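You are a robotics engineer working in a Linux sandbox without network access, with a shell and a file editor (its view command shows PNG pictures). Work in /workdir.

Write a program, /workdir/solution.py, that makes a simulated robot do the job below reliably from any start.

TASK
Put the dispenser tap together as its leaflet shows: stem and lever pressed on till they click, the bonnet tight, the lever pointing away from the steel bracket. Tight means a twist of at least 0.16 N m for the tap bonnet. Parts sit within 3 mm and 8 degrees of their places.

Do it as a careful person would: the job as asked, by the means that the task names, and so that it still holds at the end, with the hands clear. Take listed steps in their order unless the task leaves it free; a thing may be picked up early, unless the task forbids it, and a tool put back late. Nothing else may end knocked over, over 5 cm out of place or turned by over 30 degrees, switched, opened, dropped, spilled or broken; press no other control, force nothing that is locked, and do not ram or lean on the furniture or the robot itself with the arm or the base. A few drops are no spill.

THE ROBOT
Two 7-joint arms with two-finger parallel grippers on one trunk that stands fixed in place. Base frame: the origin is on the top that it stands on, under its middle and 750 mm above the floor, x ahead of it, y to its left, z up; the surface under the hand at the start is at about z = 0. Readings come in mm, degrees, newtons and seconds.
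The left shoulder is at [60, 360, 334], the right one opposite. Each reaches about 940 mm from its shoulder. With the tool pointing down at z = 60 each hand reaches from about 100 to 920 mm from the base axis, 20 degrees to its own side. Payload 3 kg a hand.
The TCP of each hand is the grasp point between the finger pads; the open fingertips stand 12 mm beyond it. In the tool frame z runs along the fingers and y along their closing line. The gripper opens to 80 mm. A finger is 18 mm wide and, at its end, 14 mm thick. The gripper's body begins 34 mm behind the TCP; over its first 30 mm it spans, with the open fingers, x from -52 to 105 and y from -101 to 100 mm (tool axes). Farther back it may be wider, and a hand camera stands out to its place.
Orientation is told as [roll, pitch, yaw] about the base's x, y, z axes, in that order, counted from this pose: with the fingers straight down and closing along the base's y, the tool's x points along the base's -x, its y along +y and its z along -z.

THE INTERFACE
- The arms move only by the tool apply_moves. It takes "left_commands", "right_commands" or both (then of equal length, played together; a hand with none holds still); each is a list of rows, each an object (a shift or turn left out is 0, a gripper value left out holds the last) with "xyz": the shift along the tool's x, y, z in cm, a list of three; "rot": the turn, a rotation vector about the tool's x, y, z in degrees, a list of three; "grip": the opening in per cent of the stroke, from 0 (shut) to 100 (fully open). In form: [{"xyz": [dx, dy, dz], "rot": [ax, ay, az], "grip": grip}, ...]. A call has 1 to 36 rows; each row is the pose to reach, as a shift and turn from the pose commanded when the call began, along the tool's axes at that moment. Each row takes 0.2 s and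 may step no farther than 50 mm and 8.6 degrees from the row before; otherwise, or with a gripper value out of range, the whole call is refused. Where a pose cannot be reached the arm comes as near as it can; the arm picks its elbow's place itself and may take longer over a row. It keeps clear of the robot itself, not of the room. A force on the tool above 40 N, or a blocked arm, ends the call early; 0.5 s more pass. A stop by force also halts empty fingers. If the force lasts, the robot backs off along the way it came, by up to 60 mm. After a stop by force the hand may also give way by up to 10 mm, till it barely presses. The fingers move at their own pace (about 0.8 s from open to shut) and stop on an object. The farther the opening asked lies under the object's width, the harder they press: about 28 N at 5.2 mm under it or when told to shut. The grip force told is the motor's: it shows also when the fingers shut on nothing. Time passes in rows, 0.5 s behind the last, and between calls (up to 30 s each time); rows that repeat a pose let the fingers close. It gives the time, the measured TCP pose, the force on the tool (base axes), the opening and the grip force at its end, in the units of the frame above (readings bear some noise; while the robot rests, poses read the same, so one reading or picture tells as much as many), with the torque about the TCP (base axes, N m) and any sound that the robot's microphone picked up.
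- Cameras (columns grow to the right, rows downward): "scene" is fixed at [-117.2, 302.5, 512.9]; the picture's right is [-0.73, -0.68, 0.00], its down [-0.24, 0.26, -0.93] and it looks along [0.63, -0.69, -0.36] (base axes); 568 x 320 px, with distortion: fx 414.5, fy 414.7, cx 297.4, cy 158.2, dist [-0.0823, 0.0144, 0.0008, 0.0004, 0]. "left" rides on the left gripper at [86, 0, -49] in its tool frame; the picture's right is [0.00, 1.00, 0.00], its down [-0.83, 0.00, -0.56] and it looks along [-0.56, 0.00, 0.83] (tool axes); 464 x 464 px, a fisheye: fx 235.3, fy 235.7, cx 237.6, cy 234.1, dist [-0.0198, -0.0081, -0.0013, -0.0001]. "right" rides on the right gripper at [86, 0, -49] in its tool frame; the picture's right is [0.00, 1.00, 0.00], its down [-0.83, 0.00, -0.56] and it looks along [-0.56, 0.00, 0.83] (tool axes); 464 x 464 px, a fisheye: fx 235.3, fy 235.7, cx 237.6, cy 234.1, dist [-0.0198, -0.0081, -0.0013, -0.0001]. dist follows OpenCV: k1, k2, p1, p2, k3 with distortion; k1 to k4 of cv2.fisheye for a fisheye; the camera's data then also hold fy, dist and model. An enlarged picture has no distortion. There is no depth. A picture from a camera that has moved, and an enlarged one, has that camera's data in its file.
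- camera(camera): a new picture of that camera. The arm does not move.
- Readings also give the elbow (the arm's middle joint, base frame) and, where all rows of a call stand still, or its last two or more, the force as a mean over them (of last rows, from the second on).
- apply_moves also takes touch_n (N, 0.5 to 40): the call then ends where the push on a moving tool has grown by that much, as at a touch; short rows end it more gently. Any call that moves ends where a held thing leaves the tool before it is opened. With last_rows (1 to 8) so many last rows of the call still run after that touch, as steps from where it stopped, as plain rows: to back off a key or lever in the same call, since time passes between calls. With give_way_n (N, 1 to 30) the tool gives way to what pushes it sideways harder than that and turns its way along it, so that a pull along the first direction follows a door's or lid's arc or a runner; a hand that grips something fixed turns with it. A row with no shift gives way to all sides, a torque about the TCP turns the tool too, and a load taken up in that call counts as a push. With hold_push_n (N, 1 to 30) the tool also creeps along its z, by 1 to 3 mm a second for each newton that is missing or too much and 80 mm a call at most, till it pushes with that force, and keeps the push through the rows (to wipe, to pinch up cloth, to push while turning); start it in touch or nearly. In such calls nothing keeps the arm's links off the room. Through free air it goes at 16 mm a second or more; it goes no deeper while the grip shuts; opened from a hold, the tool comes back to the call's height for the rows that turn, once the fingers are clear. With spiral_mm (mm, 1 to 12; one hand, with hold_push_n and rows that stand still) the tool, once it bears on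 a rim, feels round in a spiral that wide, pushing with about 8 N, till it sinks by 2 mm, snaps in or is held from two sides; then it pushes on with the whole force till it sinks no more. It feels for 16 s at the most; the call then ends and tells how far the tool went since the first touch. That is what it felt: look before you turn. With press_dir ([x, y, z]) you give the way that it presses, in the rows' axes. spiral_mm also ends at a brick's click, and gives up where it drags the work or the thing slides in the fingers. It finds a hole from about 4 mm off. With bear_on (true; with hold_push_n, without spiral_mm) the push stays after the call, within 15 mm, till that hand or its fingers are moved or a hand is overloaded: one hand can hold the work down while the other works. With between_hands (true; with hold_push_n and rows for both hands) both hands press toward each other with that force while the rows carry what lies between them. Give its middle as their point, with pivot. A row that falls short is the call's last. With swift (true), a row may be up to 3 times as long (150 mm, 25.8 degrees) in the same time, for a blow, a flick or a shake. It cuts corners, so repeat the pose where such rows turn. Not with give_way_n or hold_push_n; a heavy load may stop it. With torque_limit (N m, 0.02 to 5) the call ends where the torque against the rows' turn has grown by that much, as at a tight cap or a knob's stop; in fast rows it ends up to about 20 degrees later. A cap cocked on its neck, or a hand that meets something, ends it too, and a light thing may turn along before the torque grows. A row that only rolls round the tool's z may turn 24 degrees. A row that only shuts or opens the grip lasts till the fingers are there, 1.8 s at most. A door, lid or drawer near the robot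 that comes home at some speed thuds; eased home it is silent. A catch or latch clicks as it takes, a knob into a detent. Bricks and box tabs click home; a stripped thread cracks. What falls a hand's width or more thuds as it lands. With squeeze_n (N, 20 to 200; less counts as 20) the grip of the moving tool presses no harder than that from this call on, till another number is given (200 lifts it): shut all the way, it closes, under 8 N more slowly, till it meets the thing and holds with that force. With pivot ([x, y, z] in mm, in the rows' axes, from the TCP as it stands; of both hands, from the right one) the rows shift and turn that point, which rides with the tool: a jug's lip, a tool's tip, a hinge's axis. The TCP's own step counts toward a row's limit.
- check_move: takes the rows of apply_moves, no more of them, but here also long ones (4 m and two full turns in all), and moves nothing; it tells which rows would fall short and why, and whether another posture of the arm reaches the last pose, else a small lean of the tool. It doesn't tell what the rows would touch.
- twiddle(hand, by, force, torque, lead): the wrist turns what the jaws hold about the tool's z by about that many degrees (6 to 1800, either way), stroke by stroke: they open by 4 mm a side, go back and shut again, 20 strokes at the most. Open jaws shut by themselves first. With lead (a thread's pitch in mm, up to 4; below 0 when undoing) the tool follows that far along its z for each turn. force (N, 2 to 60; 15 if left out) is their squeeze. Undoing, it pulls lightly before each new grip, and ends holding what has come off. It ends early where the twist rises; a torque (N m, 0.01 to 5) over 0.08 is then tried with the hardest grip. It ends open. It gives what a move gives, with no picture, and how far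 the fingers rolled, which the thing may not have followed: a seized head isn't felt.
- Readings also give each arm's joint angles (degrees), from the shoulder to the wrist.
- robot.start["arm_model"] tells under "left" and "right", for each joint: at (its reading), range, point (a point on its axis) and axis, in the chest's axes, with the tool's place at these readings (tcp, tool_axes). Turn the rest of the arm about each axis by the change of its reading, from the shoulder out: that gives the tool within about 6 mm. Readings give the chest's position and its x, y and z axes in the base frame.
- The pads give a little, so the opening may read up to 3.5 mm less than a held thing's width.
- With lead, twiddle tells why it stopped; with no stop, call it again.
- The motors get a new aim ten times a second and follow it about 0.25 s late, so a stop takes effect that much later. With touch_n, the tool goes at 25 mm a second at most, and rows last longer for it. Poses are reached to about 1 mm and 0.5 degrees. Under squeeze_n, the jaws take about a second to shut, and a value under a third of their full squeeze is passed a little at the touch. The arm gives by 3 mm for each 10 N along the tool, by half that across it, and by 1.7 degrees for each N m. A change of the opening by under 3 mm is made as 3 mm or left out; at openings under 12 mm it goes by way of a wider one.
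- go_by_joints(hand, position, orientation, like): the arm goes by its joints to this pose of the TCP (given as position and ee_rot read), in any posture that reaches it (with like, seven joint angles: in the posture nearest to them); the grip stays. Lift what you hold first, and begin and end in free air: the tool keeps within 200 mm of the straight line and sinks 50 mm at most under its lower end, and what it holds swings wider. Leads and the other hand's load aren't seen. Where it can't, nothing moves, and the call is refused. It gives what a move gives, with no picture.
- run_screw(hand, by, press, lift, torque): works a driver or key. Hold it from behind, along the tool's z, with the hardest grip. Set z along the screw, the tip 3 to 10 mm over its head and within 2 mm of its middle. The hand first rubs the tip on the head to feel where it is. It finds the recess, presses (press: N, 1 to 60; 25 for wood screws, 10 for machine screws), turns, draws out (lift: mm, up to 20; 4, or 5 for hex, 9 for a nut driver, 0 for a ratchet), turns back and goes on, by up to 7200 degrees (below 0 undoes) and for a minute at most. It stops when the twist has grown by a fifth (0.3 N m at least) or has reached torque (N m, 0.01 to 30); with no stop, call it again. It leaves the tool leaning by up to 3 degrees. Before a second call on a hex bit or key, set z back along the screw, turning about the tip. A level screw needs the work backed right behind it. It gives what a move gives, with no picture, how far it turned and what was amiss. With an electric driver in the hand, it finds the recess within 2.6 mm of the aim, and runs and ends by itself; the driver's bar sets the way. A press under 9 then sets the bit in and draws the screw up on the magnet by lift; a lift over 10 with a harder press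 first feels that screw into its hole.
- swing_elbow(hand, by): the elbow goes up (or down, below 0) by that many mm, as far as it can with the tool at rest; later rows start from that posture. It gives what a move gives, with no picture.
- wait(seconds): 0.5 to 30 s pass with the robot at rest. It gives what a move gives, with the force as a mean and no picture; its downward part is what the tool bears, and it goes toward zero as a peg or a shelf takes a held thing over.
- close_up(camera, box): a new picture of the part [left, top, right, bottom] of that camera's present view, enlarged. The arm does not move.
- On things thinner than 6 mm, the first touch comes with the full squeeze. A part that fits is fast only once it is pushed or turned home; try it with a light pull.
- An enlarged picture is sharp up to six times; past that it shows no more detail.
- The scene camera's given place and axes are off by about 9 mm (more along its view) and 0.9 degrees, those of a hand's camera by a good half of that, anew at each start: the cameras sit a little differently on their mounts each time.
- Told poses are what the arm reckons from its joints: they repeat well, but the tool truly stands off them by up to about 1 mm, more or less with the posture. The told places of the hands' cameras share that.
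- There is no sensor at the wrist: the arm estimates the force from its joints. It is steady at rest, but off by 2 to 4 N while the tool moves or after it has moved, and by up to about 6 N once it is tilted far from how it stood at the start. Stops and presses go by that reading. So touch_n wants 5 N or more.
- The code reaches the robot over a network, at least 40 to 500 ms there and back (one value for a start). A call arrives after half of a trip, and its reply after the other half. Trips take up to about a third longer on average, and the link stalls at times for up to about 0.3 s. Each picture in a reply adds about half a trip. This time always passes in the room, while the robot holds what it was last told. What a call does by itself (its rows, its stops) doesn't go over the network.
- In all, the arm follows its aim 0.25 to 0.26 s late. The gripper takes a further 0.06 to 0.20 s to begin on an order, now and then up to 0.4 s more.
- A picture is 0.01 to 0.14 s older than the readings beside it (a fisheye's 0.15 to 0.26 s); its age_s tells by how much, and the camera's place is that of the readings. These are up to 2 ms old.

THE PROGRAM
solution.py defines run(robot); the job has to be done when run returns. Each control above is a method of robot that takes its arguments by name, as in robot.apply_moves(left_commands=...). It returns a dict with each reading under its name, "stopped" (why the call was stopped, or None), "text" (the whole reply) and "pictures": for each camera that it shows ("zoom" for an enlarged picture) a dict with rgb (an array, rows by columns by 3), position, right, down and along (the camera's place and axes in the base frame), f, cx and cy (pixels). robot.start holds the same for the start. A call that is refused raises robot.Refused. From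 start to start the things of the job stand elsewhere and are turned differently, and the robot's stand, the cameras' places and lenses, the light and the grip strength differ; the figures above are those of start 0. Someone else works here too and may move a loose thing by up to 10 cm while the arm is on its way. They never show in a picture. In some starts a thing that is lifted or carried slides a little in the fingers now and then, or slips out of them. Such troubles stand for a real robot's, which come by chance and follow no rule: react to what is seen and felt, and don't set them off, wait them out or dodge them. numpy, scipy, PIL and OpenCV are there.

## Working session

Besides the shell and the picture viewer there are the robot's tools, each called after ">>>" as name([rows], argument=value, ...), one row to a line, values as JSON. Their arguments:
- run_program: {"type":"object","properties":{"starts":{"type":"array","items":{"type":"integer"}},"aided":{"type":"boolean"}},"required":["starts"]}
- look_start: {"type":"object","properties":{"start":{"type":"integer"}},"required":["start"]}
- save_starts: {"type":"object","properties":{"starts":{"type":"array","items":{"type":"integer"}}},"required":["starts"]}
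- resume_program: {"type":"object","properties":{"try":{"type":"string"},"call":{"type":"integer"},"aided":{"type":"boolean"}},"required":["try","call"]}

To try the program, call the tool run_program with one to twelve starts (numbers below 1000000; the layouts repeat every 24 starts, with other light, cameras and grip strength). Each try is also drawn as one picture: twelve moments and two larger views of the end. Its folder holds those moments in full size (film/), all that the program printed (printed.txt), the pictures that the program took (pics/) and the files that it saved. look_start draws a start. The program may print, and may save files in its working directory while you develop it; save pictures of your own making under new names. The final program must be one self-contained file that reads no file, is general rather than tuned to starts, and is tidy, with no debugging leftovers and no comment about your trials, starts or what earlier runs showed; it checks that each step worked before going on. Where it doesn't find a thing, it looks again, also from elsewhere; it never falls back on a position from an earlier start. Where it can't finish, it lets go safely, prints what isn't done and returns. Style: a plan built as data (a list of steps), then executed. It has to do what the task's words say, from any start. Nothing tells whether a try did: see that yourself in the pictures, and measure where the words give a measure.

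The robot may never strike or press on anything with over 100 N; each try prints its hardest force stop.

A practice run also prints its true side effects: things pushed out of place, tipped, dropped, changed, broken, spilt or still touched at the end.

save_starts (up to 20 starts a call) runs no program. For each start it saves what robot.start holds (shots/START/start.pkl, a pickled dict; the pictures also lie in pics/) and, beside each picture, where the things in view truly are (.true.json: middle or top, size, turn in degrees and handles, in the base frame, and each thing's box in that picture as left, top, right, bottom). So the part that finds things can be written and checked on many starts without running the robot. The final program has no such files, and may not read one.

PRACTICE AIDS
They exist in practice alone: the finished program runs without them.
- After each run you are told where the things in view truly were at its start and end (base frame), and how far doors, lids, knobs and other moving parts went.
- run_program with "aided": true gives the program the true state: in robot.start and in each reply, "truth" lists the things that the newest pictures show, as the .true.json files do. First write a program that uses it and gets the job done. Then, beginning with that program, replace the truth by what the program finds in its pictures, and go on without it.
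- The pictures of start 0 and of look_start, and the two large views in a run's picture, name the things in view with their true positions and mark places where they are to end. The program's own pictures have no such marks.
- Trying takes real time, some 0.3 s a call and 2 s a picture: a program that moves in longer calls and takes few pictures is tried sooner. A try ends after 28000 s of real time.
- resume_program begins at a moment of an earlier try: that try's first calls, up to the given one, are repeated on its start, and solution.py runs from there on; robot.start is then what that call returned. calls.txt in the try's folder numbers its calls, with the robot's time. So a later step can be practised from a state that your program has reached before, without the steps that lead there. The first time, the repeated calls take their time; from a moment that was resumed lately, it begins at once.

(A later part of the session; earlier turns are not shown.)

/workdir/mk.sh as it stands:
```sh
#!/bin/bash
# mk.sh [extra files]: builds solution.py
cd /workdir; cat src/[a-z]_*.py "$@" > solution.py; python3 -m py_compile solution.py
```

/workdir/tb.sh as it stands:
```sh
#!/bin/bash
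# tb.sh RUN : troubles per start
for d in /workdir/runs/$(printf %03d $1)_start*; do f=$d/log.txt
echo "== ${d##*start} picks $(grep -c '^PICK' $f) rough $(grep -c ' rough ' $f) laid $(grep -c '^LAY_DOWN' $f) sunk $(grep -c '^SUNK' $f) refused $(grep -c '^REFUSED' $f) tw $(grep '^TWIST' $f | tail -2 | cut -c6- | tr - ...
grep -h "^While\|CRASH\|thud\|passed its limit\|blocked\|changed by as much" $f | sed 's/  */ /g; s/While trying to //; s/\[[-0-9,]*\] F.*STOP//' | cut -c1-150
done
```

```bash
cd /workdir && ./mk.sh && cp solution.py final_e.py && diff final_d.py final_e.py; awk 'length>120' solution.py | wc -l
```

```text
1336c1336
< HOVER, TRAVEL_GAP, TAP_LEVEL, UPRIGHT = 45.0, 18.0, 45.0, 4.0
---
> HOVER, TRAVEL_GAP, TAP_LEVEL, UPRIGHT, CARRYING_HEIGHT = 45.0, 18.0, 45.0, 4.0, 130.0
1718a1719,1730
> def pulled_in(joints, low, high):
>     """A posture nearby that has the TCP within those bounds."""
>     for _ in range(3):
>         frames = link_frames(joints)
>         place = frames[6, :3, 3]
>         slopes = np.cross(frames[np.arange(7), :3, JOINT_AXES], place - frames[:, :3, 3])
>         slopes *= np.minimum(np.minimum(joints - JOINT_RANGE[:, 0], JOINT_RANGE[:, 1] - joints) / 25, 1)[:, None]
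>         joints = joints + np.degrees(np.linalg.pinv(slopes.T) @ (np.clip(place, low, high) - place))
>         joints = np.clip(joints, JOINT_RANGE[:, 0] + 6, JOINT_RANGE[:, 1] - 6)
>     return joints
> 
> 
1723a1736
>     A load is carried low and close by, within bounds that widen as long as no way is found.
1735c1748,1749
<         apart = np.linalg.norm(tool_at(path)[:, None, :3, 3] - tool_at(ends)[:, :3, 3], axis=2)
---
>         places = tool_at(path)[:, :3, 3]
>         apart = np.linalg.norm(places[:, None] - end_places, axis=2)
1737a1752
>         astray = abs(places - np.clip(places, *bounds)).max(1) > 25
1739c1754
<             blocked = np.flatnonzero((gaps(path[k:k + 8]) < needed[:, k:k + 8]).any(0))
---
>             blocked = np.flatnonzero((gaps(path[k:k + 8]) < needed[:, k:k + 8]).any(0) | astray[k:k + 8])
1746,1754c1761,1776
<         reached = farthest(way[-1], target)
<         if reached is not target:
<             reached = way[-1] + 0.8 * (reached - way[-1])
<             if abs(reached - way[-1]).max() < 0.5:
<                 return way
<         if abs(reached[1]) < UPRIGHT and reached is not start and reached is not goal:
<             return way
<         tree.append(way + [reached])
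<         return tree[-1]
---
>         for _ in range(20):
>             left, aim = abs(target - way[-1]).max(), target
>             if len(load) and left > 30:
>                 aim = pulled_in(way[-1] + (target - way[-1]) * 20 / left, *bounds)
>             reached = farthest(way[-1], aim)
>             if reached is not aim:
>                 reached = way[-1] + 0.8 * (reached - way[-1])
>                 if abs(reached - way[-1]).max() < 0.5:
>                     break
>             if abs(reached[1]) < UPRIGHT and reached is not start and reached is not goal:
>                 break
>             way = way + [reached]
>             tree.append(way)
>             if reached is not aim or reached is target or abs(target - reached).max() > left - 2:
>                 break
>         return way
1757c1779,1782
<     slack = np.minimum(gaps(ends) - 1.5, 8)
---
>     end_places, slack = tool_at(ends)[:, :3, 3], np.minimum(gaps(ends) - 1.5, 8)
>     outward = np.array([[-1], [1]])
>     bounds = np.sort(end_places, axis=0) + outward * (18 if len(load) else np.inf)
>     bounds[1, 2] = max(bounds[1, 2], CARRYING_HEIGHT)
1768c1793
<         side = count % 2
---
>         side, bounds = count % 2, bounds + 0.3 * outward
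1774c1799
<         way = grow(trees[side], np.clip(via, JOINT_RANGE[:, 0] + 6, JOINT_RANGE[:, 1] - 6))
---
>         way = grow(trees[side], pulled_in(np.clip(via, JOINT_RANGE[:, 0] + 6, JOINT_RANGE[:, 1] - 6), *bounds))
0
```

>>> run_program(starts=[248,249,250,251,252,253,254,255,256,257,258,259])

```text
start 248: the program ran to its end; ended at 767 s after 523 calls; force stops 0; side effects: none; picture: runs/073_start248/film.png
truly, at the start (base frame, mm): seal cup middle [218.0, -575.0, 10.0], turned -53.0 degrees; tap spring middle [513.0, -416.0, 6.0], turned 151.0 degrees; valve stem middle [435.0, -292.0, 6.0], turned 148.0 degrees; tap bonnet middle [294.0, -358.0, 10.0], turned 75.0 degrees; blue tap lever middle [374.0, -502.0, 20.0], turned 19.0 degrees; mill spindle middle [403.0, -95.0, 68.0], turned -90.0 degrees; spring collar middle [403.0, -41.0, 18.0], turned -90.0 degrees; mill spring middle [403.0, 13.0, 20.0], turned -90.0 degrees; domed nut middle [346.0, -98.0, 23.0], turned -90.0 degrees; thumb nut middle [346.0, -44.0, 21.0], turned -90.0 degrees; tap parts board middle [348.0, -495.0, 13.0], turned -90.0 degrees; grind ring middle [406.0, 67.0, 21.0], turned -90.0 degrees; thumb nut middle [346.0, 9.0, 21.0], turned -90.0 degrees; mill parts board middle [348.0, -15.0, 11.0], turned -90.0 degrees; crank knob middle [290.0, -70.0, 29.0], turned -90.0 degrees; cone burr middle [342.0, 65.0, 23.0], turned -90.0 degrees
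truly, at the end (base frame, mm): tap spring middle [337.0, -315.0, 74.0], turned 136.0 degrees; valve stem middle [339.0, -315.0, 77.0], turned -144.0 degrees; tap bonnet middle [338.0, -315.0, 73.0], turned -44.0 degrees; blue tap lever middle [323.0, -315.0, 93.0], turned -90.0 degrees; mill spindle middle [403.0, -95.0, 68.0], turned -90.0 degrees; domed nut middle [346.0, -98.0, 23.0], turned -90.0 degrees; crank knob middle [290.0, -70.0, 29.0], turned -90.0 degrees; hand mill leaflet middle [642.0, 230.0, 133.0], turned -90.0 degrees; thumb nut middle [346.0, -44.0, 21.0], turned -90.0 degrees; spring collar middle [403.0, -41.0, 18.0], turned -90.0 degrees; mill parts board middle [348.0, -15.0, 11.0], turned -90.0 degrees; thumb nut middle [346.0, 9.0, 21.0], turned -90.0 degrees; mill spring middle [403.0, 13.0, 20.0], turned -90.0 degrees; tap parts board middle [348.0, -495.0, 13.0], turned -90.0 degrees; mill case middle [333.0, 200.0, 69.0], turned -90.0 degrees; mill crank middle [288.0, 31.0, 25.0], turned -90.0 degrees
The tap is assembled.

start 249: the program ran to its end; ended at 849 s after 564 calls; force stops 0; side effects: none; picture: runs/073_start249/film.png
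truly, at the start (base frame, mm): seal cup middle [447.0, -576.0, 10.0], turned -83.0 degrees; tap spring middle [268.0, -531.0, 20.0], turned -52.0 degrees; valve stem middle [458.0, -460.0, 6.0], turned 1.0 degrees; tap bonnet middle [178.0, -600.0, 10.0], turned 75.0 degrees; blue tap lever middle [321.0, -579.0, 16.0], turned 80.0 degrees; hand mill leaflet middle [642.0, 130.0, 133.0], turned -90.0 degrees; mill spindle middle [403.0, -195.0, 68.0], turned -90.0 degrees; mill spring middle [403.0, -87.0, 20.0], turned -90.0 degrees; grind ring middle [406.0, -33.0, 21.0], turned -90.0 degrees; spring collar middle [403.0, -141.0, 18.0], turned -90.0 degrees; thumb nut middle [346.0, -91.0, 21.0], turned -90.0 degrees; thumb nut middle [346.0, -144.0, 21.0], turned -90.0 degrees; cone burr middle [342.0, -35.0, 23.0], turned -90.0 degrees; dispenser tap leaflet middle [635.0, -456.0, 133.0], turned -92.0 degrees; tap parts board middle [256.0, -581.0, 13.0], turned -73.0 degrees; mill parts board middle [348.0, -115.0, 11.0], turned -90.0 degrees
truly, at the end (base frame, mm): seal cup middle [339.0, -415.0, 56.0], turned 118.0 degrees; valve stem middle [339.0, -415.0, 77.0], turned -133.0 degrees; tap bonnet middle [338.0, -415.0, 73.0], turned -65.0 degrees; blue tap lever middle [323.0, -415.0, 93.0], turned -90.0 degrees; mill spindle middle [403.0, -195.0, 68.0], turned -90.0 degrees; domed nut middle [346.0, -198.0, 23.0], turned -90.0 degrees; crank knob middle [290.0, -170.0, 29.0], turned -90.0 degrees; thumb nut middle [346.0, -144.0, 21.0], turned -90.0 degrees; spring collar middle [403.0, -141.0, 18.0], turned -90.0 degrees; thumb nut middle [346.0, -91.0, 21.0], turned -90.0 degrees; mill parts board middle [348.0, -115.0, 11.0], turned -90.0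 degrees; mill spring middle [403.0, -87.0, 20.0], turned -90.0 degrees; mill crank middle [288.0, -69.0, 25.0], turned -90.0 degrees; cone burr middle [342.0, -35.0, 23.0], turned -90.0 degrees; hand mill leaflet middle [642.0, 130.0, 133.0], turned -90.0 degrees; grind ring middle [406.0, -33.0, 21.0], turned -90.0 degrees
While trying to put the stem into the seal cup: the stem is not in the fingers
The tap is assembled.

start 250: the program ran to its end; ended at 507 s after 399 calls; force stops 0; side effects: none; picture: runs/073_start250/film.png
truly, at the start (base frame, mm): seal cup middle [298.0, -503.0, 10.0], turned 128.0 degrees; tap spring middle [318.0, -339.0, 20.0], turned -43.0 degrees; valve stem middle [157.0, -232.0, 6.0], turned 133.0 degrees; tap bonnet middle [235.0, -441.0, 10.0], turned 28.0 degrees; blue tap lever middle [420.0, -439.0, 6.0], turned 169.0 degrees; mill spindle middle [403.0, 5.0, 68.0], turned -90.0 degrees; tap parts board middle [357.0, -377.0, 13.0], turned -99.0 degrees; dispenser tap leaflet middle [581.0, -241.0, 133.0], turned -82.0 degrees; spring collar middle [403.0, 59.0, 18.0], turned -90.0 degrees; domed nut middle [346.0, 2.0, 23.0], turned -90.0 degrees; mill spring middle [403.0, 113.0, 20.0], turned -90.0 degrees; thumb nut middle [346.0, 56.0, 21.0], turned -90.0 degrees; thumb nut middle [346.0, 109.0, 21.0], turned -90.0 degrees; grind ring middle [406.0, 167.0, 21.0], turned -90.0 degrees; mill parts board middle [348.0, 85.0, 11.0], turned -90.0 degrees; crank knob middle [290.0, 30.0, 29.0], turned -90.0 degrees
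truly, at the end (base frame, mm): tap spring middle [337.0, -216.0, 74.0], turned -7.0 degrees; tap bonnet middle [338.0, -215.0, 73.0], turned 40.0 degrees; blue tap lever middle [323.0, -215.0, 93.0], turned -90.0 degrees; dispenser tap leaflet middle [581.0, -241.0, 133.0], turned -82.0 degrees; tap parts board middle [357.0, -377.0, 13.0], turned -99.0 degrees; hand mill leaflet middle [642.0, 330.0, 133.0], turned -90.0 degrees; mill spindle middle [403.0, 5.0, 68.0], turned -90.0 degrees; domed nut middle [346.0, 2.0, 23.0], turned -90.0 degrees; crank knob middle [290.0, 30.0, 29.0], turned -90.0 degrees; mill case middle [333.0, 300.0, 69.0], turned -90.0 degrees; grind ring middle [406.0, 167.0, 21.0], turned -90.0 degrees; mill spring middle [403.0, 113.0, 20.0], turned -90.0 degrees; thumb nut middle [346.0, 56.0, 21.0], turned -90.0 degrees; cone burr middle [342.0, 165.0, 23.0], turned -90.0 degrees; spring collar middle [403.0, 59.0, 18.0], turned -90.0 degrees; thumb nut middle [346.0, 109.0, 21.0], turned -90.0 degrees
The tap is assembled.

start 251: the program ran to its end; ended at 639 s after 463 calls; force stops 0; side effects: none; picture: runs/073_start251/film.png
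truly, at the start (base frame, mm): seal cup middle [241.0, -334.0, 10.0], turned -15.0 degrees; tap spring middle [223.0, -575.0, 20.0], turned -99.0 degrees; valve stem middle [462.0, -468.0, 6.0], turned -64.0 degrees; tap bonnet middle [338.0, -361.0, 12.0], turned 70.0 degrees; blue tap lever middle [455.0, -524.0, 6.0], turned 66.0 degrees; dispenser tap leaflet middle [623.0, -368.0, 133.0], turned -85.0 degrees; tap parts board middle [248.0, -503.0, 13.0], turned -65.0 degrees; mill spindle middle [403.0, -95.0, 68.0], turned -90.0 degrees; hand mill leaflet middle [642.0, 230.0, 133.0], turned -90.0 degrees; mill spring middle [403.0, 13.0, 20.0], turned -90.0 degrees; spring collar middle [403.0, -41.0, 18.0], turned -90.0 degrees; grind ring middle [406.0, 67.0, 21.0], turned -90.0 degrees; thumb nut middle [346.0, -44.0, 21.0], turned -90.0 degrees; thumb nut middle [346.0, 9.0, 21.0], turned -90.0 degrees; domed nut middle [346.0, -98.0, 23.0], turned -90.0 degrees; mill parts board middle [348.0, -15.0, 11.0], turned -90.0 degrees
truly, at the end (base frame, mm): valve stem middle [339.0, -315.0, 77.0], turned -79.0 degrees; tap bonnet middle [338.0, -315.0, 73.0], turned 86.0 degrees; blue tap lever middle [323.0, -315.0, 93.0], turned -90.0 degrees; mill spindle middle [403.0, -95.0, 68.0], turned -90.0 degrees; domed nut middle [346.0, -98.0, 23.0], turned -90.0 degrees; crank knob middle [290.0, -70.0, 29.0], turned -90.0 degrees; hand mill leaflet middle [642.0, 230.0, 133.0], turned -90.0 degrees; thumb nut middle [346.0, -44.0, 21.0], turned -90.0 degrees; spring collar middle [403.0, -41.0, 18.0], turned -90.0 degrees; dispenser tap leaflet middle [623.0, -368.0, 133.0], turned -85.0 degrees; mill parts board middle [348.0, -15.0, 11.0], turned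 -90.0 degrees; thumb nut middle [346.0, 9.0, 21.0], turned -90.0 degrees; mill spring middle [403.0, 13.0, 20.0], turned -90.0 degrees; mill case middle [333.0, 200.0, 69.0], turned -90.0 degrees; mill crank middle [288.0, 31.0, 25.0], turned -90.0 degrees; ring burr middle [423.0, 355.0, 9.0], turned -90.0 degrees
The tap is assembled.

start 252: the program ran to its end; ended at 744 s after 564 calls; force stops 2, the hardest at 40 N; side effects: none; picture: runs/073_start252/film.png
truly, at the start (base frame, mm): seal cup middle [405.0, -179.0, 10.0], turned -180.0 degrees; tap spring middle [231.0, -212.0, 6.0], turned 132.0 degrees; valve stem middle [490.0, -363.0, 6.0], turned -100.0 degrees; tap bonnet middle [402.0, -428.0, 19.0], turned 159.0 degrees; blue tap lever middle [262.0, -459.0, 10.0], turned 97.0 degrees; tap parts board middle [331.0, -433.0, 13.0], turned -89.0 degrees; mill spindle middle [403.0, 5.0, 68.0], turned -90.0 degrees; spring collar middle [403.0, 59.0, 18.0], turned -90.0 degrees; domed nut middle [346.0, 2.0, 23.0], turned -90.0 degrees; mill spring middle [403.0, 113.0, 20.0], turned -90.0 degrees; dispenser tap leaflet middle [636.0, -307.0, 133.0], turned -91.0 degrees; thumb nut middle [346.0, 56.0, 21.0], turned -90.0 degrees; thumb nut middle [346.0, 109.0, 21.0], turned -90.0 degrees; grind ring middle [406.0, 167.0, 21.0], turned -90.0 degrees; crank knob middle [290.0, 30.0, 29.0], turned -90.0 degrees; mill parts board middle [348.0, 85.0, 11.0], turned -90.0 degrees
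truly, at the end (base frame, mm): seal cup middle [339.0, -214.0, 56.0], turned 156.0 degrees; tap spring middle [338.0, -214.0, 74.0], turned -168.0 degrees; valve stem middle [338.0, -214.0, 77.0], turned -59.0 degrees; tap bonnet middle [338.0, -215.0, 73.0], turned -134.0 degrees; blue tap lever middle [323.0, -215.0, 93.0], turned -90.0 degrees; hand mill leaflet middle [642.0, 330.0, 133.0], turned -90.0 degrees; mill spindle middle [403.0, 5.0, 68.0], turned -90.0 degrees; tap parts board middle [331.0, -433.0, 13.0], turned -89.0 degrees; dispenser tap leaflet middle [636.0, -307.0, 133.0], turned -91.0 degrees; domed nut middle [346.0, 2.0, 23.0], turned -90.0 degrees; crank knob middle [290.0, 30.0, 29.0], turned -90.0 degrees; mill case middle [333.0, 300.0, 69.0], turned -90.0 degrees; grind ring middle [406.0, 167.0, 21.0], turned -90.0 degrees; mill spring middle [403.0, 113.0, 20.0], turned -90.0 degrees; thumb nut middle [346.0, 56.0, 21.0], turned -90.0 degrees; cone burr middle [342.0, 165.0, 23.0], turned -90.0 degrees
While trying to put the lever on the stem, pointing away from the bracket: the lever is not in the fingers
While trying to put the lever on the stem, pointing away from the bracket: the lever is not in the fingers
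The tap is assembled.

start 253: the program ran to its end; ended at 653 s after 473 calls; force stops 0; side effects: none; picture: runs/073_start253/film.png
truly, at the start (base frame, mm): seal cup middle [236.0, -264.0, 10.0], turned -133.0 degrees; tap spring middle [300.0, -515.0, 6.0], turned -139.0 degrees; valve stem middle [412.0, -242.0, 6.0], turned 175.0 degrees; tap bonnet middle [439.0, -496.0, 10.0], turned -41.0 degrees; blue tap lever middle [258.0, -411.0, 6.0], turned -116.0 degrees; mill spindle middle [403.0, 5.0, 68.0], turned -90.0 degrees; dispenser tap leaflet middle [596.0, -290.0, 133.0], turned -94.0 degrees; tap parts board middle [348.0, -395.0, 13.0], turned -90.0 degrees; spring collar middle [403.0, 59.0, 18.0], turned -90.0 degrees; domed nut middle [346.0, 2.0, 23.0], turned -90.0 degrees; mill spring middle [403.0, 113.0, 20.0], turned -90.0 degrees; thumb nut middle [346.0, 56.0, 21.0], turned -90.0 degrees; crank knob middle [290.0, 30.0, 29.0], turned -90.0 degrees; thumb nut middle [346.0, 109.0, 21.0], turned -90.0 degrees; mill parts board middle [348.0, 85.0, 11.0], turned -90.0 degrees; grind ring middle [406.0, 167.0, 21.0], turned -90.0 degrees
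truly, at the end (base frame, mm): seal cup middle [338.0, -215.0, 56.0], turned -50.0 degrees; tap spring middle [338.0, -215.0, 74.0], turned -79.0 degrees; valve stem middle [338.0, -215.0, 77.0], turned -67.0 degrees; tap bonnet middle [338.0, -215.0, 73.0], turned -26.0 degrees; blue tap lever middle [323.0, -215.0, 93.0], turned -90.0 degrees; tap parts board middle [348.0, -395.0, 13.0], turned -90.0 degrees; dispenser tap leaflet middle [596.0, -290.0, 133.0], turned -94.0 degrees; hand mill leaflet middle [642.0, 330.0, 133.0], turned -90.0 degrees; mill spindle middle [403.0, 5.0, 68.0], turned -90.0 degrees; domed nut middle [346.0, 2.0, 23.0], turned -90.0 degrees; crank knob middle [290.0, 30.0, 29.0], turned -90.0 degrees; mill case middle [333.0, 300.0, 69.0], turned -90.0 degrees; grind ring middle [406.0, 167.0, 21.0], turned -90.0 degrees; mill spring middle [403.0, 113.0, 20.0], turned -90.0 degrees; thumb nut middle [346.0, 56.0, 21.0], turned -90.0 degrees; cone burr middle [342.0, 165.0, 23.0], turned -90.0 degrees
The tap is assembled.

start 254: the program ran to its end; ended at 575 s after 458 calls; force stops 0; side effects: none; picture: runs/073_start254/film.png
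truly, at the start (base frame, mm): seal cup middle [372.0, -508.0, 10.0], turned -160.0 degrees; tap spring middle [263.0, -251.0, 6.0], turned 86.0 degrees; valve stem middle [252.0, -431.0, 6.0], turned -59.0 degrees; tap bonnet middle [242.0, -340.0, 10.0], turned 165.0 degrees; blue tap lever middle [448.0, -470.0, 6.0], turned 165.0 degrees; mill spindle middle [403.0, 5.0, 68.0], turned -90.0 degrees; tap parts board middle [371.0, -384.0, 13.0], turned -84.0 degrees; dispenser tap leaflet middle [610.0, -320.0, 133.0], turned -90.0 degrees; spring collar middle [403.0, 59.0, 18.0], turned -90.0 degrees; domed nut middle [346.0, 2.0, 23.0], turned -90.0 degrees; thumb nut middle [346.0, 56.0, 21.0], turned -90.0 degrees; mill spring middle [403.0, 113.0, 20.0], turned -90.0 degrees; crank knob middle [290.0, 30.0, 29.0], turned -90.0 degrees; mill parts board middle [348.0, 85.0, 11.0], turned -90.0 degrees; thumb nut middle [346.0, 109.0, 21.0], turned -90.0 degrees; grind ring middle [406.0, 167.0, 21.0], turned -90.0 degrees
truly, at the end (base frame, mm): seal cup middle [338.0, -215.0, 56.0], turned -171.0 degrees; tap spring middle [338.0, -215.0, 74.0], turned -4.0 degrees; valve stem middle [338.0, -215.0, 77.0], turned 22.0 degrees; tap bonnet middle [338.0, -215.0, 73.0], turned -60.0 degrees; blue tap lever middle [322.0, -215.0, 93.0], turned -90.0 degrees; tap parts board middle [354.0, -380.0, 13.0], turned -92.0 degrees; hand mill leaflet middle [642.0, 330.0, 133.0], turned -90.0 degrees; dispenser tap leaflet middle [610.0, -320.0, 133.0], turned -90.0 degrees; mill spindle middle [403.0, 5.0, 68.0], turned -90.0 degrees; domed nut middle [346.0, 2.0, 23.0], turned -90.0 degrees; crank knob middle [290.0, 30.0, 29.0], turned -90.0 degrees; mill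 case middle [333.0, 300.0, 69.0], turned -90.0 degrees; grind ring middle [406.0, 167.0, 21.0], turned -90.0 degrees; mill spring middle [403.0, 113.0, 20.0], turned -90.0 degrees; thumb nut middle [346.0, 56.0, 21.0], turned -90.0 degrees; cone burr middle [342.0, 165.0, 23.0], turned -90.0 degrees
The tap is assembled.

start 255: the program ran to its end; ended at 645 s after 491 calls; force stops 0; side effects: none; picture: runs/073_start255/film.png
truly, at the start (base frame, mm): seal cup middle [417.0, -382.0, 10.0], turned 98.0 degrees; tap spring middle [452.0, -232.0, 6.0], turned 79.0 degrees; valve stem middle [448.0, -270.0, 6.0], turned -126.0 degrees; tap bonnet middle [389.0, -504.0, 10.0], turned 6.0 degrees; blue tap lever middle [228.0, -359.0, 20.0], turned 47.0 degrees; mill spindle middle [403.0, 5.0, 68.0], turned -90.0 degrees; dispenser tap leaflet middle [629.0, -257.0, 133.0], turned -88.0 degrees; domed nut middle [346.0, 2.0, 23.0], turned -90.0 degrees; spring collar middle [403.0, 59.0, 18.0], turned -90.0 degrees; tap parts board middle [254.0, -369.0, 13.0], turned -115.0 degrees; thumb nut middle [346.0, 56.0, 21.0], turned -90.0 degrees; mill spring middle [403.0, 113.0, 20.0], turned -90.0 degrees; crank knob middle [290.0, 30.0, 29.0], turned -90.0 degrees; thumb nut middle [346.0, 109.0, 21.0], turned -90.0 degrees; mill parts board middle [348.0, 85.0, 11.0], turned -90.0 degrees; grind ring middle [406.0, 167.0, 21.0], turned -90.0 degrees
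truly, at the end (base frame, mm): seal cup middle [338.0, -215.0, 56.0], turned 64.0 degrees; tap spring middle [339.0, -215.0, 74.0], turned -101.0 degrees; valve stem middle [338.0, -215.0, 77.0], turned -101.0 degrees; tap bonnet middle [338.0, -215.0, 73.0], turned 21.0 degrees; blue tap lever middle [322.0, -215.0, 93.0], turned -90.0 degrees; tap parts board middle [254.0, -369.0, 13.0], turned -115.0 degrees; hand mill leaflet middle [642.0, 330.0, 133.0], turned -90.0 degrees; mill spindle middle [403.0, 5.0, 68.0], turned -90.0 degrees; dispenser tap leaflet middle [629.0, -257.0, 133.0], turned -88.0 degrees; domed nut middle [346.0, 2.0, 23.0], turned -90.0 degrees; crank knob middle [290.0, 30.0, 29.0], turned -90.0 degrees; mill case middle [333.0, 300.0, 69.0], turned -90.0 degrees; grind ring middle [406.0, 167.0, 21.0], turned -90.0 degrees; mill spring middle [403.0, 113.0, 20.0], turned -90.0 degrees; thumb nut middle [346.0, 56.0, 21.0], turned -90.0 degrees; cone burr middle [342.0, 165.0, 23.0], turned -90.0 degrees
While trying to put the seal cup into the body: the seal cup is not in the fingers
The tap is assembled.

start 256: the program ran to its end; ended at 706 s after 557 calls; force stops 2, the hardest at 40 N; side effects: none; picture: runs/073_start256/film.png
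truly, at the start (base frame, mm): seal cup middle [279.0, -174.0, 10.0], turned 60.0 degrees; tap spring middle [449.0, -449.0, 6.0], turned 170.0 degrees; valve stem middle [401.0, -292.0, 6.0], turned -19.0 degrees; tap bonnet middle [209.0, -291.0, 24.0], turned -17.0 degrees; blue tap lever middle [442.0, -391.0, 6.0], turned -46.0 degrees; mill spindle middle [403.0, 5.0, 68.0], turned -90.0 degrees; tap parts board middle [254.0, -356.0, 13.0], turned -82.0 degrees; spring collar middle [403.0, 59.0, 18.0], turned -90.0 degrees; domed nut middle [346.0, 2.0, 23.0], turned -90.0 degrees; dispenser tap leaflet middle [616.0, -295.0, 133.0], turned -87.0 degrees; thumb nut middle [346.0, 56.0, 21.0], turned -90.0 degrees; mill spring middle [403.0, 113.0, 20.0], turned -90.0 degrees; crank knob middle [290.0, 30.0, 29.0], turned -90.0 degrees; thumb nut middle [346.0, 109.0, 21.0], turned -90.0 degrees; mill parts board middle [348.0, 85.0, 11.0], turned -90.0 degrees; grind ring middle [406.0, 167.0, 21.0], turned -90.0 degrees
truly, at the end (base frame, mm): seal cup middle [339.0, -215.0, 56.0], turned 7.0 degrees; tap spring middle [339.0, -214.0, 74.0], turned 137.0 degrees; valve stem middle [338.0, -215.0, 77.0], turned -76.0 degrees; tap bonnet middle [338.0, -215.0, 73.0], turned 110.0 degrees; blue tap lever middle [323.0, -214.0, 93.0], turned -91.0 degrees; tap parts board middle [254.0, -356.0, 13.0], turned -82.0 degrees; hand mill leaflet middle [642.0, 330.0, 133.0], turned -90.0 degrees; dispenser tap leaflet middle [616.0, -295.0, 133.0], turned -87.0 degrees; mill spindle middle [403.0, 5.0, 68.0], turned -90.0 degrees; domed nut middle [346.0, 2.0, 23.0], turned -90.0 degrees; crank knob middle [290.0, 30.0, 29.0], turned -90.0 degrees; mill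 case middle [333.0, 300.0, 69.0], turned -90.0 degrees; grind ring middle [406.0, 167.0, 21.0], turned -90.0 degrees; mill spring middle [403.0, 113.0, 20.0], turned -90.0 degrees; thumb nut middle [346.0, 56.0, 21.0], turned -90.0 degrees; cone burr middle [342.0, 165.0, 23.0], turned -90.0 degrees
While trying to put the lever on the stem, pointing away from the bracket: the lever is not in the fingers
While trying to put the lever on the stem, pointing away from the bracket: the lever is not in the fingers
The tap is assembled.

start 257: the program ran to its end; ended at 644 s after 450 calls; force stops 1, the hardest at 40 N; side effects: none; picture: runs/073_start257/film.png
truly, at the start (base frame, mm): seal cup middle [376.0, -460.0, 10.0], turned 117.0 degrees; tap spring middle [477.0, -285.0, 6.0], turned 28.0 degrees; valve stem middle [341.0, -501.0, 6.0], turned 27.0 degrees; tap bonnet middle [339.0, -337.0, 10.0], turned -163.0 degrees; blue tap lever middle [293.0, -436.0, 10.0], turned 169.0 degrees; dispenser tap leaflet middle [621.0, -243.0, 133.0], turned -89.0 degrees; mill spindle middle [403.0, 5.0, 68.0], turned -90.0 degrees; tap parts board middle [253.0, -354.0, 13.0], turned -61.0 degrees; spring collar middle [403.0, 59.0, 18.0], turned -90.0 degrees; domed nut middle [346.0, 2.0, 23.0], turned -90.0 degrees; mill spring middle [403.0, 113.0, 20.0], turned -90.0 degrees; thumb nut middle [346.0, 56.0, 21.0], turned -90.0 degrees; crank knob middle [290.0, 30.0, 29.0], turned -90.0 degrees; thumb nut middle [346.0, 109.0, 21.0], turned -90.0 degrees; mill parts board middle [348.0, 85.0, 11.0], turned -90.0 degrees; grind ring middle [406.0, 167.0, 21.0], turned -90.0 degrees
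truly, at the end (base frame, mm): seal cup middle [338.0, -215.0, 56.0], turned 162.0 degrees; tap spring middle [337.0, -215.0, 74.0], turned -33.0 degrees; valve stem middle [338.0, -215.0, 77.0], turned -65.0 degrees; tap bonnet middle [338.0, -215.0, 73.0], turned -163.0 degrees; blue tap lever middle [322.0, -214.0, 93.0], turned -91.0 degrees; tap parts board middle [253.0, -354.0, 13.0], turned -61.0 degrees; hand mill leaflet middle [642.0, 330.0, 133.0], turned -90.0 degrees; dispenser tap leaflet middle [621.0, -243.0, 133.0], turned -89.0 degrees; mill spindle middle [403.0, 5.0, 68.0], turned -90.0 degrees; domed nut middle [346.0, 2.0, 23.0], turned -90.0 degrees; crank knob middle [290.0, 30.0, 29.0], turned -90.0 degrees; mill case middle [333.0, 300.0, 69.0], turned -90.0 degrees; grind ring middle [406.0, 167.0, 21.0], turned -90.0 degrees; mill spring middle [403.0, 113.0, 20.0], turned -90.0 degrees; thumb nut middle [346.0, 56.0, 21.0], turned -90.0 degrees; cone burr middle [342.0, 165.0, 23.0], turned -90.0 degrees
While trying to put the spring over the stem: the spring is not where it was
The tap is assembled.

start 258: the program ran to its end; ended at 594 s after 443 calls; force stops 0; side effects: none; picture: runs/073_start258/film.png
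truly, at the start (base frame, mm): seal cup middle [416.0, -250.0, 10.0], turned 121.0 degrees; tap spring middle [452.0, -306.0, 6.0], turned 17.0 degrees; valve stem middle [502.0, -493.0, 6.0], turned -42.0 degrees; tap bonnet middle [455.0, -356.0, 10.0], turned 55.0 degrees; blue tap lever middle [394.0, -483.0, 10.0], turned -169.0 degrees; mill spindle middle [403.0, 5.0, 68.0], turned -90.0 degrees; tap parts board middle [348.0, -395.0, 13.0], turned -90.0 degrees; dispenser tap leaflet middle [601.0, -229.0, 133.0], turned -88.0 degrees; spring collar middle [403.0, 59.0, 18.0], turned -90.0 degrees; domed nut middle [346.0, 2.0, 23.0], turned -90.0 degrees; mill spring middle [403.0, 113.0, 20.0], turned -90.0 degrees; thumb nut middle [346.0, 56.0, 21.0], turned -90.0 degrees; thumb nut middle [346.0, 109.0, 21.0], turned -90.0 degrees; grind ring middle [406.0, 167.0, 21.0], turned -90.0 degrees; mill parts board middle [348.0, 85.0, 11.0], turned -90.0 degrees; crank knob middle [290.0, 30.0, 29.0], turned -90.0 degrees
truly, at the end (base frame, mm): seal cup middle [339.0, -215.0, 56.0], turned 137.0 degrees; tap spring middle [339.0, -215.0, 74.0], turned -155.0 degrees; valve stem middle [338.0, -215.0, 77.0], turned -80.0 degrees; tap bonnet middle [338.0, -215.0, 73.0], turned -72.0 degrees; blue tap lever middle [323.0, -215.0, 93.0], turned -90.0 degrees; tap parts board middle [348.0, -395.0, 13.0], turned -90.0 degrees; dispenser tap leaflet middle [601.0, -229.0, 133.0], turned -88.0 degrees; hand mill leaflet middle [642.0, 330.0, 133.0], turned -90.0 degrees; mill spindle middle [403.0, 5.0, 68.0], turned -90.0 degrees; domed nut middle [346.0, 2.0, 23.0], turned -90.0 degrees; crank knob middle [290.0, 30.0, 29.0], turned -90.0 degrees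; mill case middle [333.0, 300.0, 69.0], turned -90.0 degrees; grind ring middle [406.0, 167.0, 21.0], turned -90.0 degrees; mill spring middle [403.0, 113.0, 20.0], turned -90.0 degrees; thumb nut middle [346.0, 56.0, 21.0], turned -90.0 degrees; cone burr middle [342.0, 165.0, 23.0], turned -90.0 degrees
The tap is assembled.

start 259: the program ran to its end; ended at 673 s after 519 calls; force stops 0; side effects: none; picture: runs/073_start259/film.png
truly, at the start (base frame, mm): seal cup middle [223.0, -265.0, 10.0], turned 140.0 degrees; tap spring middle [361.0, -506.0, 20.0], turned -78.0 degrees; valve stem middle [217.0, -522.0, 6.0], turned -17.0 degrees; tap bonnet middle [420.0, -424.0, 10.0], turned -34.0 degrees; blue tap lever middle [256.0, -604.0, 6.0], turned 140.0 degrees; dispenser tap leaflet middle [567.0, -390.0, 133.0], turned -91.0 degrees; mill spindle middle [353.0, -95.0, 68.0], turned -90.0 degrees; spring collar middle [353.0, -41.0, 18.0], turned -90.0 degrees; mill spring middle [353.0, 13.0, 20.0], turned -90.0 degrees; grind ring middle [356.0, 67.0, 21.0], turned -90.0 degrees; hand mill leaflet middle [592.0, 230.0, 133.0], turned -90.0 degrees; tap parts board middle [310.0, -490.0, 13.0], turned -88.0 degrees; thumb nut middle [296.0, -44.0, 21.0], turned -90.0 degrees; thumb nut middle [296.0, 9.0, 21.0], turned -90.0 degrees; domed nut middle [296.0, -98.0, 23.0], turned -90.0 degrees; mill parts board middle [298.0, -15.0, 11.0], turned -90.0 degrees
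truly, at the end (base frame, mm): tap bonnet middle [288.0, -315.0, 73.0], turned 94.0 degrees; blue tap lever middle [272.0, -314.0, 93.0], turned -92.0 degrees; mill spindle middle [353.0, -95.0, 68.0], turned -90.0 degrees; domed nut middle [296.0, -98.0, 23.0], turned -90.0 degrees; hand mill leaflet middle [592.0, 230.0, 133.0], turned -90.0 degrees; crank knob middle [240.0, -70.0, 29.0], turned -90.0 degrees; dispenser tap leaflet middle [567.0, -390.0, 133.0], turned -91.0 degrees; thumb nut middle [296.0, -44.0, 21.0], turned -90.0 degrees; spring collar middle [353.0, -41.0, 18.0], turned -90.0 degrees; mill parts board middle [298.0, -15.0, 11.0], turned -90.0 degrees; thumb nut middle [296.0, 9.0, 21.0], turned -90.0 degrees; mill spring middle [353.0, 13.0, 20.0], turned -90.0 degrees; tap parts board middle [310.0, -486.0, 13.0], turned -89.0 degrees; mill crank middle [238.0, 31.0, 25.0], turned -90.0 degrees; mill case middle [283.0, 200.0, 69.0], turned -90.0 degrees; ring burr middle [373.0, 355.0, 9.0], turned -90.0 degrees
The tap is assembled.
```

```bash
cd /workdir && ls runs/073_start252 runs/073_start252/film | head -40; head -5 runs/073_start252/calls.txt; for s in 252 256 257; do echo == $s; grep -n -i "force\|stop" runs/073_start$s/calls.txt | head -8 | cut -c1-260; done; python3 vf.py 073
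```

```text
runs/073_start252:
calls.txt
film
film.png
pics
printed.txt
solution.py

runs/073_start252/film:
00_0s.png
01_46s.png
02_75s.png
03_112s.png
04_141s.png
05_179s.png
06_236s.png
07_295s.png
08_367s.png
09_455s.png
10_591s.png
11_744s.png
1 1.1 s wait
2 3.3 s apply_moves
3 5.2 s go_by_joints
4 6.8 s apply_moves
5 6.9 s close_up
== 252
== 256
== 257
```

View /workdir/v/m1.png

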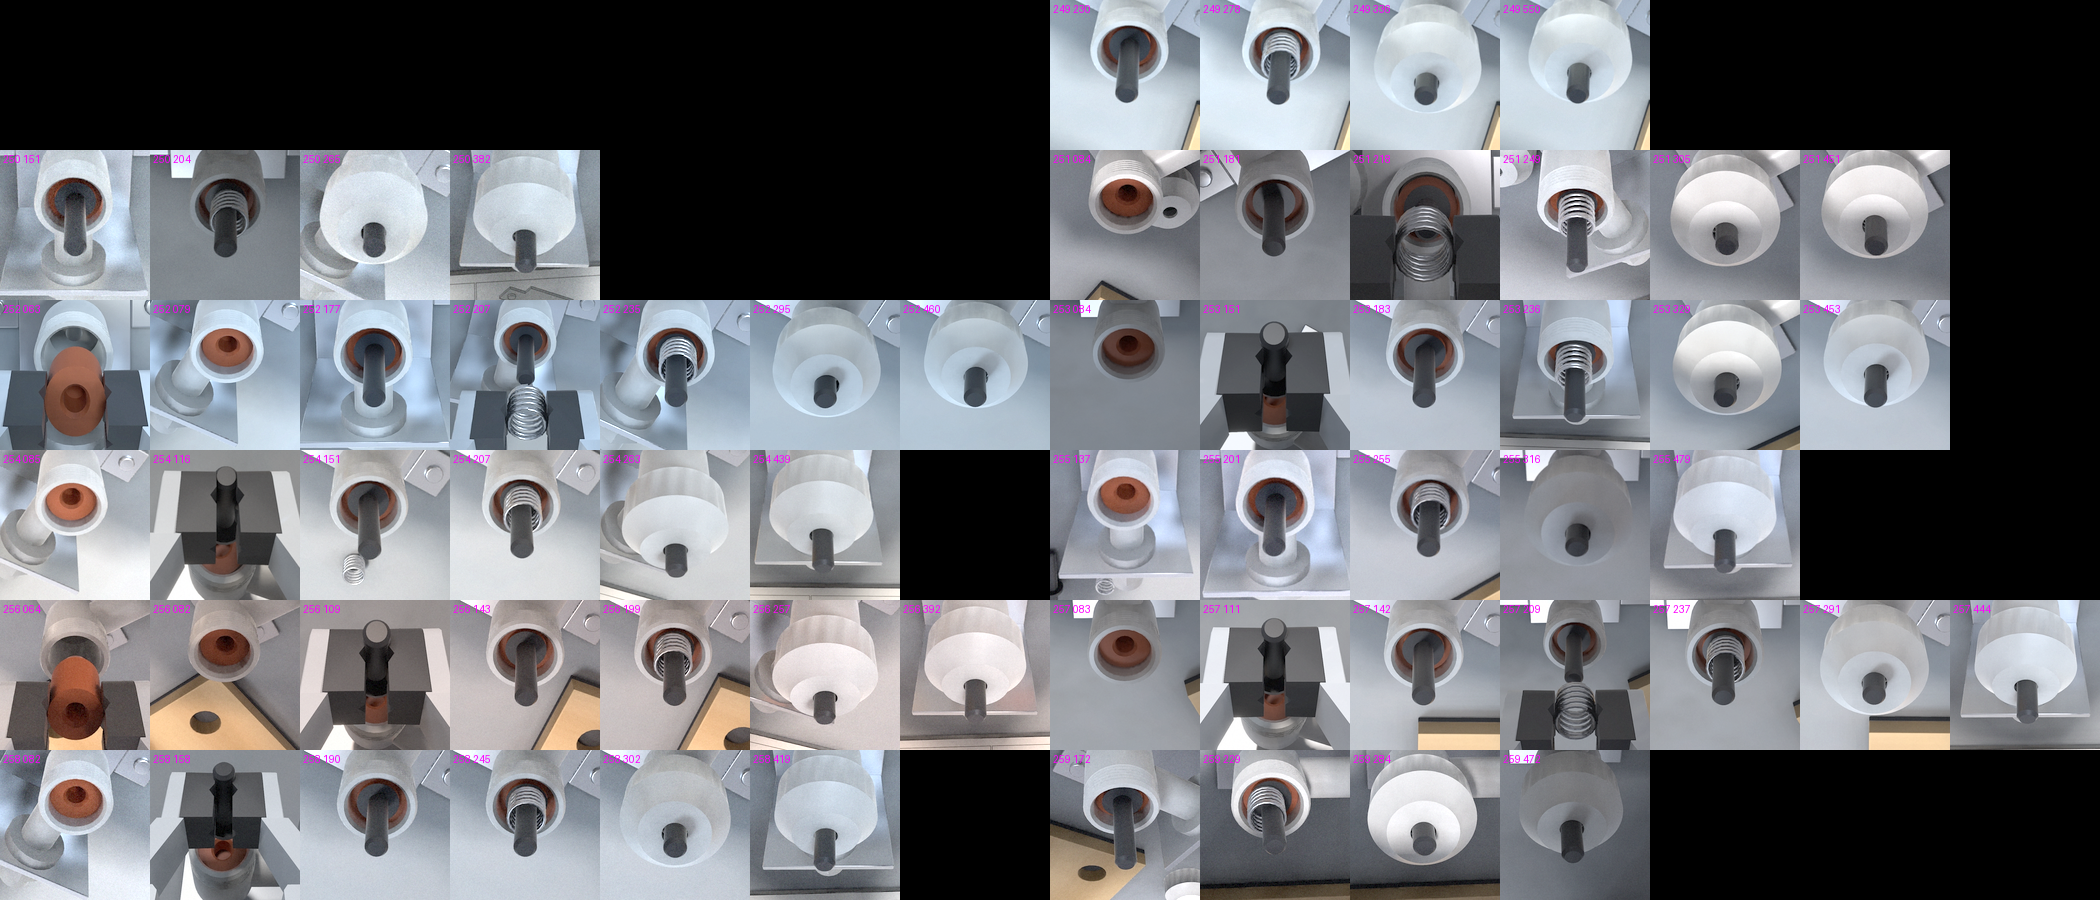

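```bash
cd /workdir && cat vf.py; ls runs/073_start248/pics | wc -l; ls runs/073_start248/pics | tail -4;  ./mk.sh dbg.py
```

```text
import sys,glob,json,numpy as np
from PIL import Image, ImageDraw
TAPS={0:(338.6,-315),1:(338.6,-315),2:(288.6,-365),3:(338.6,-315),6:(338.6,-415),8:(338.6,-315),9:(338.6,-415),11:(338.6,-315),19:(288.6,-315),22:(338.6,-315)}
rows=[]
for r in sorted(glob.glob('/workdir/runs/%s_start*'%sys.argv[1])):
    s=int(r.split('start')[-1]); tap=np.array([*TAPS.get(s%24,(338.6,-215)),77.])
    fs=sorted(glob.glob(r+'/pics/*zoom.json'),key=lambda f:int(f.split('/')[-1].split('_')[0])); keep=[]
    for f in fs:
        j=json.load(open(f)); p,a=np.array(j['position']),np.array(j['along']); d=(tap-p)@a
        u=np.array([(tap-p)@j['right'],(tap-p)@j['down']])/d*j['f']+(j['cx'],j['cy'])
        if np.linalg.norm(u-(240,205))<65 and 5.8<j['f']/d<8.5 and d>114: keep.append(f)
    rows.append((s,keep[:7]))
W=150; m=Image.new('RGB',(14*W,(len(rows)+1)//2*W))
for k,(s,fs) in enumerate(rows):
    for c,f in enumerate(fs):
        im=Image.open(f[:-4]+'png').convert('RGB')
        im=im.crop((50,50,414,414))
        im=np.array(im.resize((W,W),Image.LANCZOS)).astype(float)
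        im=Image.fromarray((255*np.clip(im/np.percentile(im,99.5),0,1)**0.7).astype('uint8'))
        ImageDraw.Draw(im).text((3,3),'%d %s'%(s,f.split('/')[-1][:3]),fill=(255,0,255)); m.paste(im,((k%2*7+c)*W,k//2*W))
m.save('/workdir/v/m1.png')
136
546_zoom.json
546_zoom.png
571_zoom.json
571_zoom.png
```

>>> run_program(starts=[252,256,257])

```text
start 252: the program ran to its end; ended at 631 s after 469 calls; force stops 0; side effects: none; picture: runs/074_start252/film.png
truly, at the start (base frame, mm): seal cup middle [405.0, -179.0, 10.0], turned -180.0 degrees; tap spring middle [231.0, -212.0, 6.0], turned 132.0 degrees; valve stem middle [490.0, -363.0, 6.0], turned -100.0 degrees; tap bonnet middle [402.0, -428.0, 19.0], turned 159.0 degrees; blue tap lever middle [262.0, -459.0, 10.0], turned 97.0 degrees; tap parts board middle [331.0, -433.0, 13.0], turned -89.0 degrees; mill spindle middle [403.0, 5.0, 68.0], turned -90.0 degrees; spring collar middle [403.0, 59.0, 18.0], turned -90.0 degrees; domed nut middle [346.0, 2.0, 23.0], turned -90.0 degrees; mill spring middle [403.0, 113.0, 20.0], turned -90.0 degrees; dispenser tap leaflet middle [636.0, -307.0, 133.0], turned -91.0 degrees; thumb nut middle [346.0, 56.0, 21.0], turned -90.0 degrees; thumb nut middle [346.0, 109.0, 21.0], turned -90.0 degrees; grind ring middle [406.0, 167.0, 21.0], turned -90.0 degrees; crank knob middle [290.0, 30.0, 29.0], turned -90.0 degrees; mill parts board middle [348.0, 85.0, 11.0], turned -90.0 degrees
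truly, at the end (base frame, mm): seal cup middle [338.0, -215.0, 56.0], turned 166.0 degrees; tap spring middle [339.0, -214.0, 74.0], turned -168.0 degrees; valve stem middle [338.0, -215.0, 77.0], turned -83.0 degrees; tap bonnet middle [338.0, -215.0, 73.0], turned -118.0 degrees; blue tap lever middle [323.0, -215.0, 93.0], turned -90.0 degrees; hand mill leaflet middle [642.0, 330.0, 133.0], turned -90.0 degrees; mill spindle middle [403.0, 5.0, 68.0], turned -90.0 degrees; tap parts board middle [331.0, -433.0, 13.0], turned -89.0 degrees; dispenser tap leaflet middle [636.0, -307.0, 133.0], turned -91.0 degrees; domed nut middle [346.0, 2.0, 23.0], turned -90.0 degrees; crank knob middle [290.0, 30.0, 29.0], turned -90.0 degrees; mill case middle [333.0, 300.0, 69.0], turned -90.0 degrees; grind ring middle [406.0, 167.0, 21.0], turned -90.0 degrees; mill spring middle [403.0, 113.0, 20.0], turned -90.0 degrees; thumb nut middle [346.0, 56.0, 21.0], turned -90.0 degrees; cone burr middle [342.0, 165.0, 23.0], turned -90.0 degrees
The tap is assembled.

start 256: the program ran to its end; ended at 486 s after 385 calls; force stops 0; side effects: none; picture: runs/074_start256/film.png
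truly, at the start (base frame, mm): seal cup middle [279.0, -174.0, 10.0], turned 60.0 degrees; tap spring middle [449.0, -449.0, 6.0], turned 170.0 degrees; valve stem middle [401.0, -292.0, 6.0], turned -19.0 degrees; tap bonnet middle [209.0, -291.0, 24.0], turned -17.0 degrees; blue tap lever middle [442.0, -391.0, 6.0], turned -46.0 degrees; mill spindle middle [403.0, 5.0, 68.0], turned -90.0 degrees; tap parts board middle [254.0, -356.0, 13.0], turned -82.0 degrees; spring collar middle [403.0, 59.0, 18.0], turned -90.0 degrees; domed nut middle [346.0, 2.0, 23.0], turned -90.0 degrees; dispenser tap leaflet middle [616.0, -295.0, 133.0], turned -87.0 degrees; thumb nut middle [346.0, 56.0, 21.0], turned -90.0 degrees; mill spring middle [403.0, 113.0, 20.0], turned -90.0 degrees; crank knob middle [290.0, 30.0, 29.0], turned -90.0 degrees; thumb nut middle [346.0, 109.0, 21.0], turned -90.0 degrees; mill parts board middle [348.0, 85.0, 11.0], turned -90.0 degrees; grind ring middle [406.0, 167.0, 21.0], turned -90.0 degrees
truly, at the end (base frame, mm): seal cup middle [339.0, -215.0, 56.0], turned 9.0 degrees; tap spring middle [339.0, -214.0, 74.0], turned 154.0 degrees; valve stem middle [339.0, -215.0, 77.0], turned -70.0 degrees; tap bonnet middle [338.0, -215.0, 73.0], turned 110.0 degrees; blue tap lever middle [323.0, -215.0, 93.0], turned -90.0 degrees; tap parts board middle [254.0, -356.0, 13.0], turned -82.0 degrees; hand mill leaflet middle [642.0, 330.0, 133.0], turned -90.0 degrees; dispenser tap leaflet middle [616.0, -295.0, 133.0], turned -87.0 degrees; mill spindle middle [403.0, 5.0, 68.0], turned -90.0 degrees; domed nut middle [346.0, 2.0, 23.0], turned -90.0 degrees; crank knob middle [290.0, 30.0, 29.0], turned -90.0 degrees; mill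 case middle [333.0, 300.0, 69.0], turned -90.0 degrees; grind ring middle [406.0, 167.0, 21.0], turned -90.0 degrees; mill spring middle [403.0, 113.0, 20.0], turned -90.0 degrees; thumb nut middle [346.0, 56.0, 21.0], turned -90.0 degrees; cone burr middle [342.0, 165.0, 23.0], turned -90.0 degrees
The tap is assembled.

start 257: the program ran to its end; ended at 682 s after 477 calls; force stops 0; side effects: none; picture: runs/074_start257/film.png
truly, at the start (base frame, mm): seal cup middle [376.0, -460.0, 10.0], turned 117.0 degrees; tap spring middle [477.0, -285.0, 6.0], turned 28.0 degrees; valve stem middle [341.0, -501.0, 6.0], turned 27.0 degrees; tap bonnet middle [339.0, -337.0, 10.0], turned -163.0 degrees; blue tap lever middle [293.0, -436.0, 10.0], turned 169.0 degrees; dispenser tap leaflet middle [621.0, -243.0, 133.0], turned -89.0 degrees; mill spindle middle [403.0, 5.0, 68.0], turned -90.0 degrees; tap parts board middle [253.0, -354.0, 13.0], turned -61.0 degrees; spring collar middle [403.0, 59.0, 18.0], turned -90.0 degrees; domed nut middle [346.0, 2.0, 23.0], turned -90.0 degrees; mill spring middle [403.0, 113.0, 20.0], turned -90.0 degrees; thumb nut middle [346.0, 56.0, 21.0], turned -90.0 degrees; crank knob middle [290.0, 30.0, 29.0], turned -90.0 degrees; thumb nut middle [346.0, 109.0, 21.0], turned -90.0 degrees; mill parts board middle [348.0, 85.0, 11.0], turned -90.0 degrees; grind ring middle [406.0, 167.0, 21.0], turned -90.0 degrees
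truly, at the end (base frame, mm): seal cup middle [338.0, -215.0, 56.0], turned 163.0 degrees; tap spring middle [339.0, -214.0, 74.0], turned -107.0 degrees; valve stem middle [338.0, -215.0, 77.0], turned 66.0 degrees; tap bonnet middle [338.0, -215.0, 73.0], turned -179.0 degrees; blue tap lever middle [322.0, -215.0, 93.0], turned -90.0 degrees; tap parts board middle [253.0, -354.0, 13.0], turned -61.0 degrees; hand mill leaflet middle [642.0, 330.0, 133.0], turned -90.0 degrees; dispenser tap leaflet middle [621.0, -243.0, 133.0], turned -89.0 degrees; mill spindle middle [403.0, 5.0, 68.0], turned -90.0 degrees; domed nut middle [346.0, 2.0, 23.0], turned -90.0 degrees; crank knob middle [290.0, 30.0, 29.0], turned -90.0 degrees; mill case middle [333.0, 300.0, 69.0], turned -90.0 degrees; grind ring middle [406.0, 167.0, 21.0], turned -90.0 degrees; mill spring middle [403.0, 113.0, 20.0], turned -90.0 degrees; thumb nut middle [346.0, 56.0, 21.0], turned -90.0 degrees; cone burr middle [342.0, 165.0, 23.0], turned -90.0 degrees
The tap is assembled.
```

```bash
cd /workdir && cp final_e.py solution.py; ./tb.sh 74; for s in 252 256 257; do grep -n "passed its limit" -B3 -A3 runs/074_start$s/log.txt | cut -c1-250; done
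```

```text
== 252 picks 6 rough 0 laid 1 sunk 7 refused 2 tw  0.38 0.05 END call 467 cpu 99
#86 t126 go [ 484.4 -162. 87.6]  stopped : the held thing left the tool; the commanded pose is now the heard: thud
put the stem into the seal cup: the stem is not in the fingers
== 256 picks 5 rough 0 laid 0 sunk 7 refused 2 tw  0.45 -0.01 END call 383 cpu 54
== 257 picks 6 rough 0 laid 0 sunk 7 refused 0 tw  0.36 -0.01 END call 477 cpu 58
put the stem into the seal cup: the stem is not in the fingers
```

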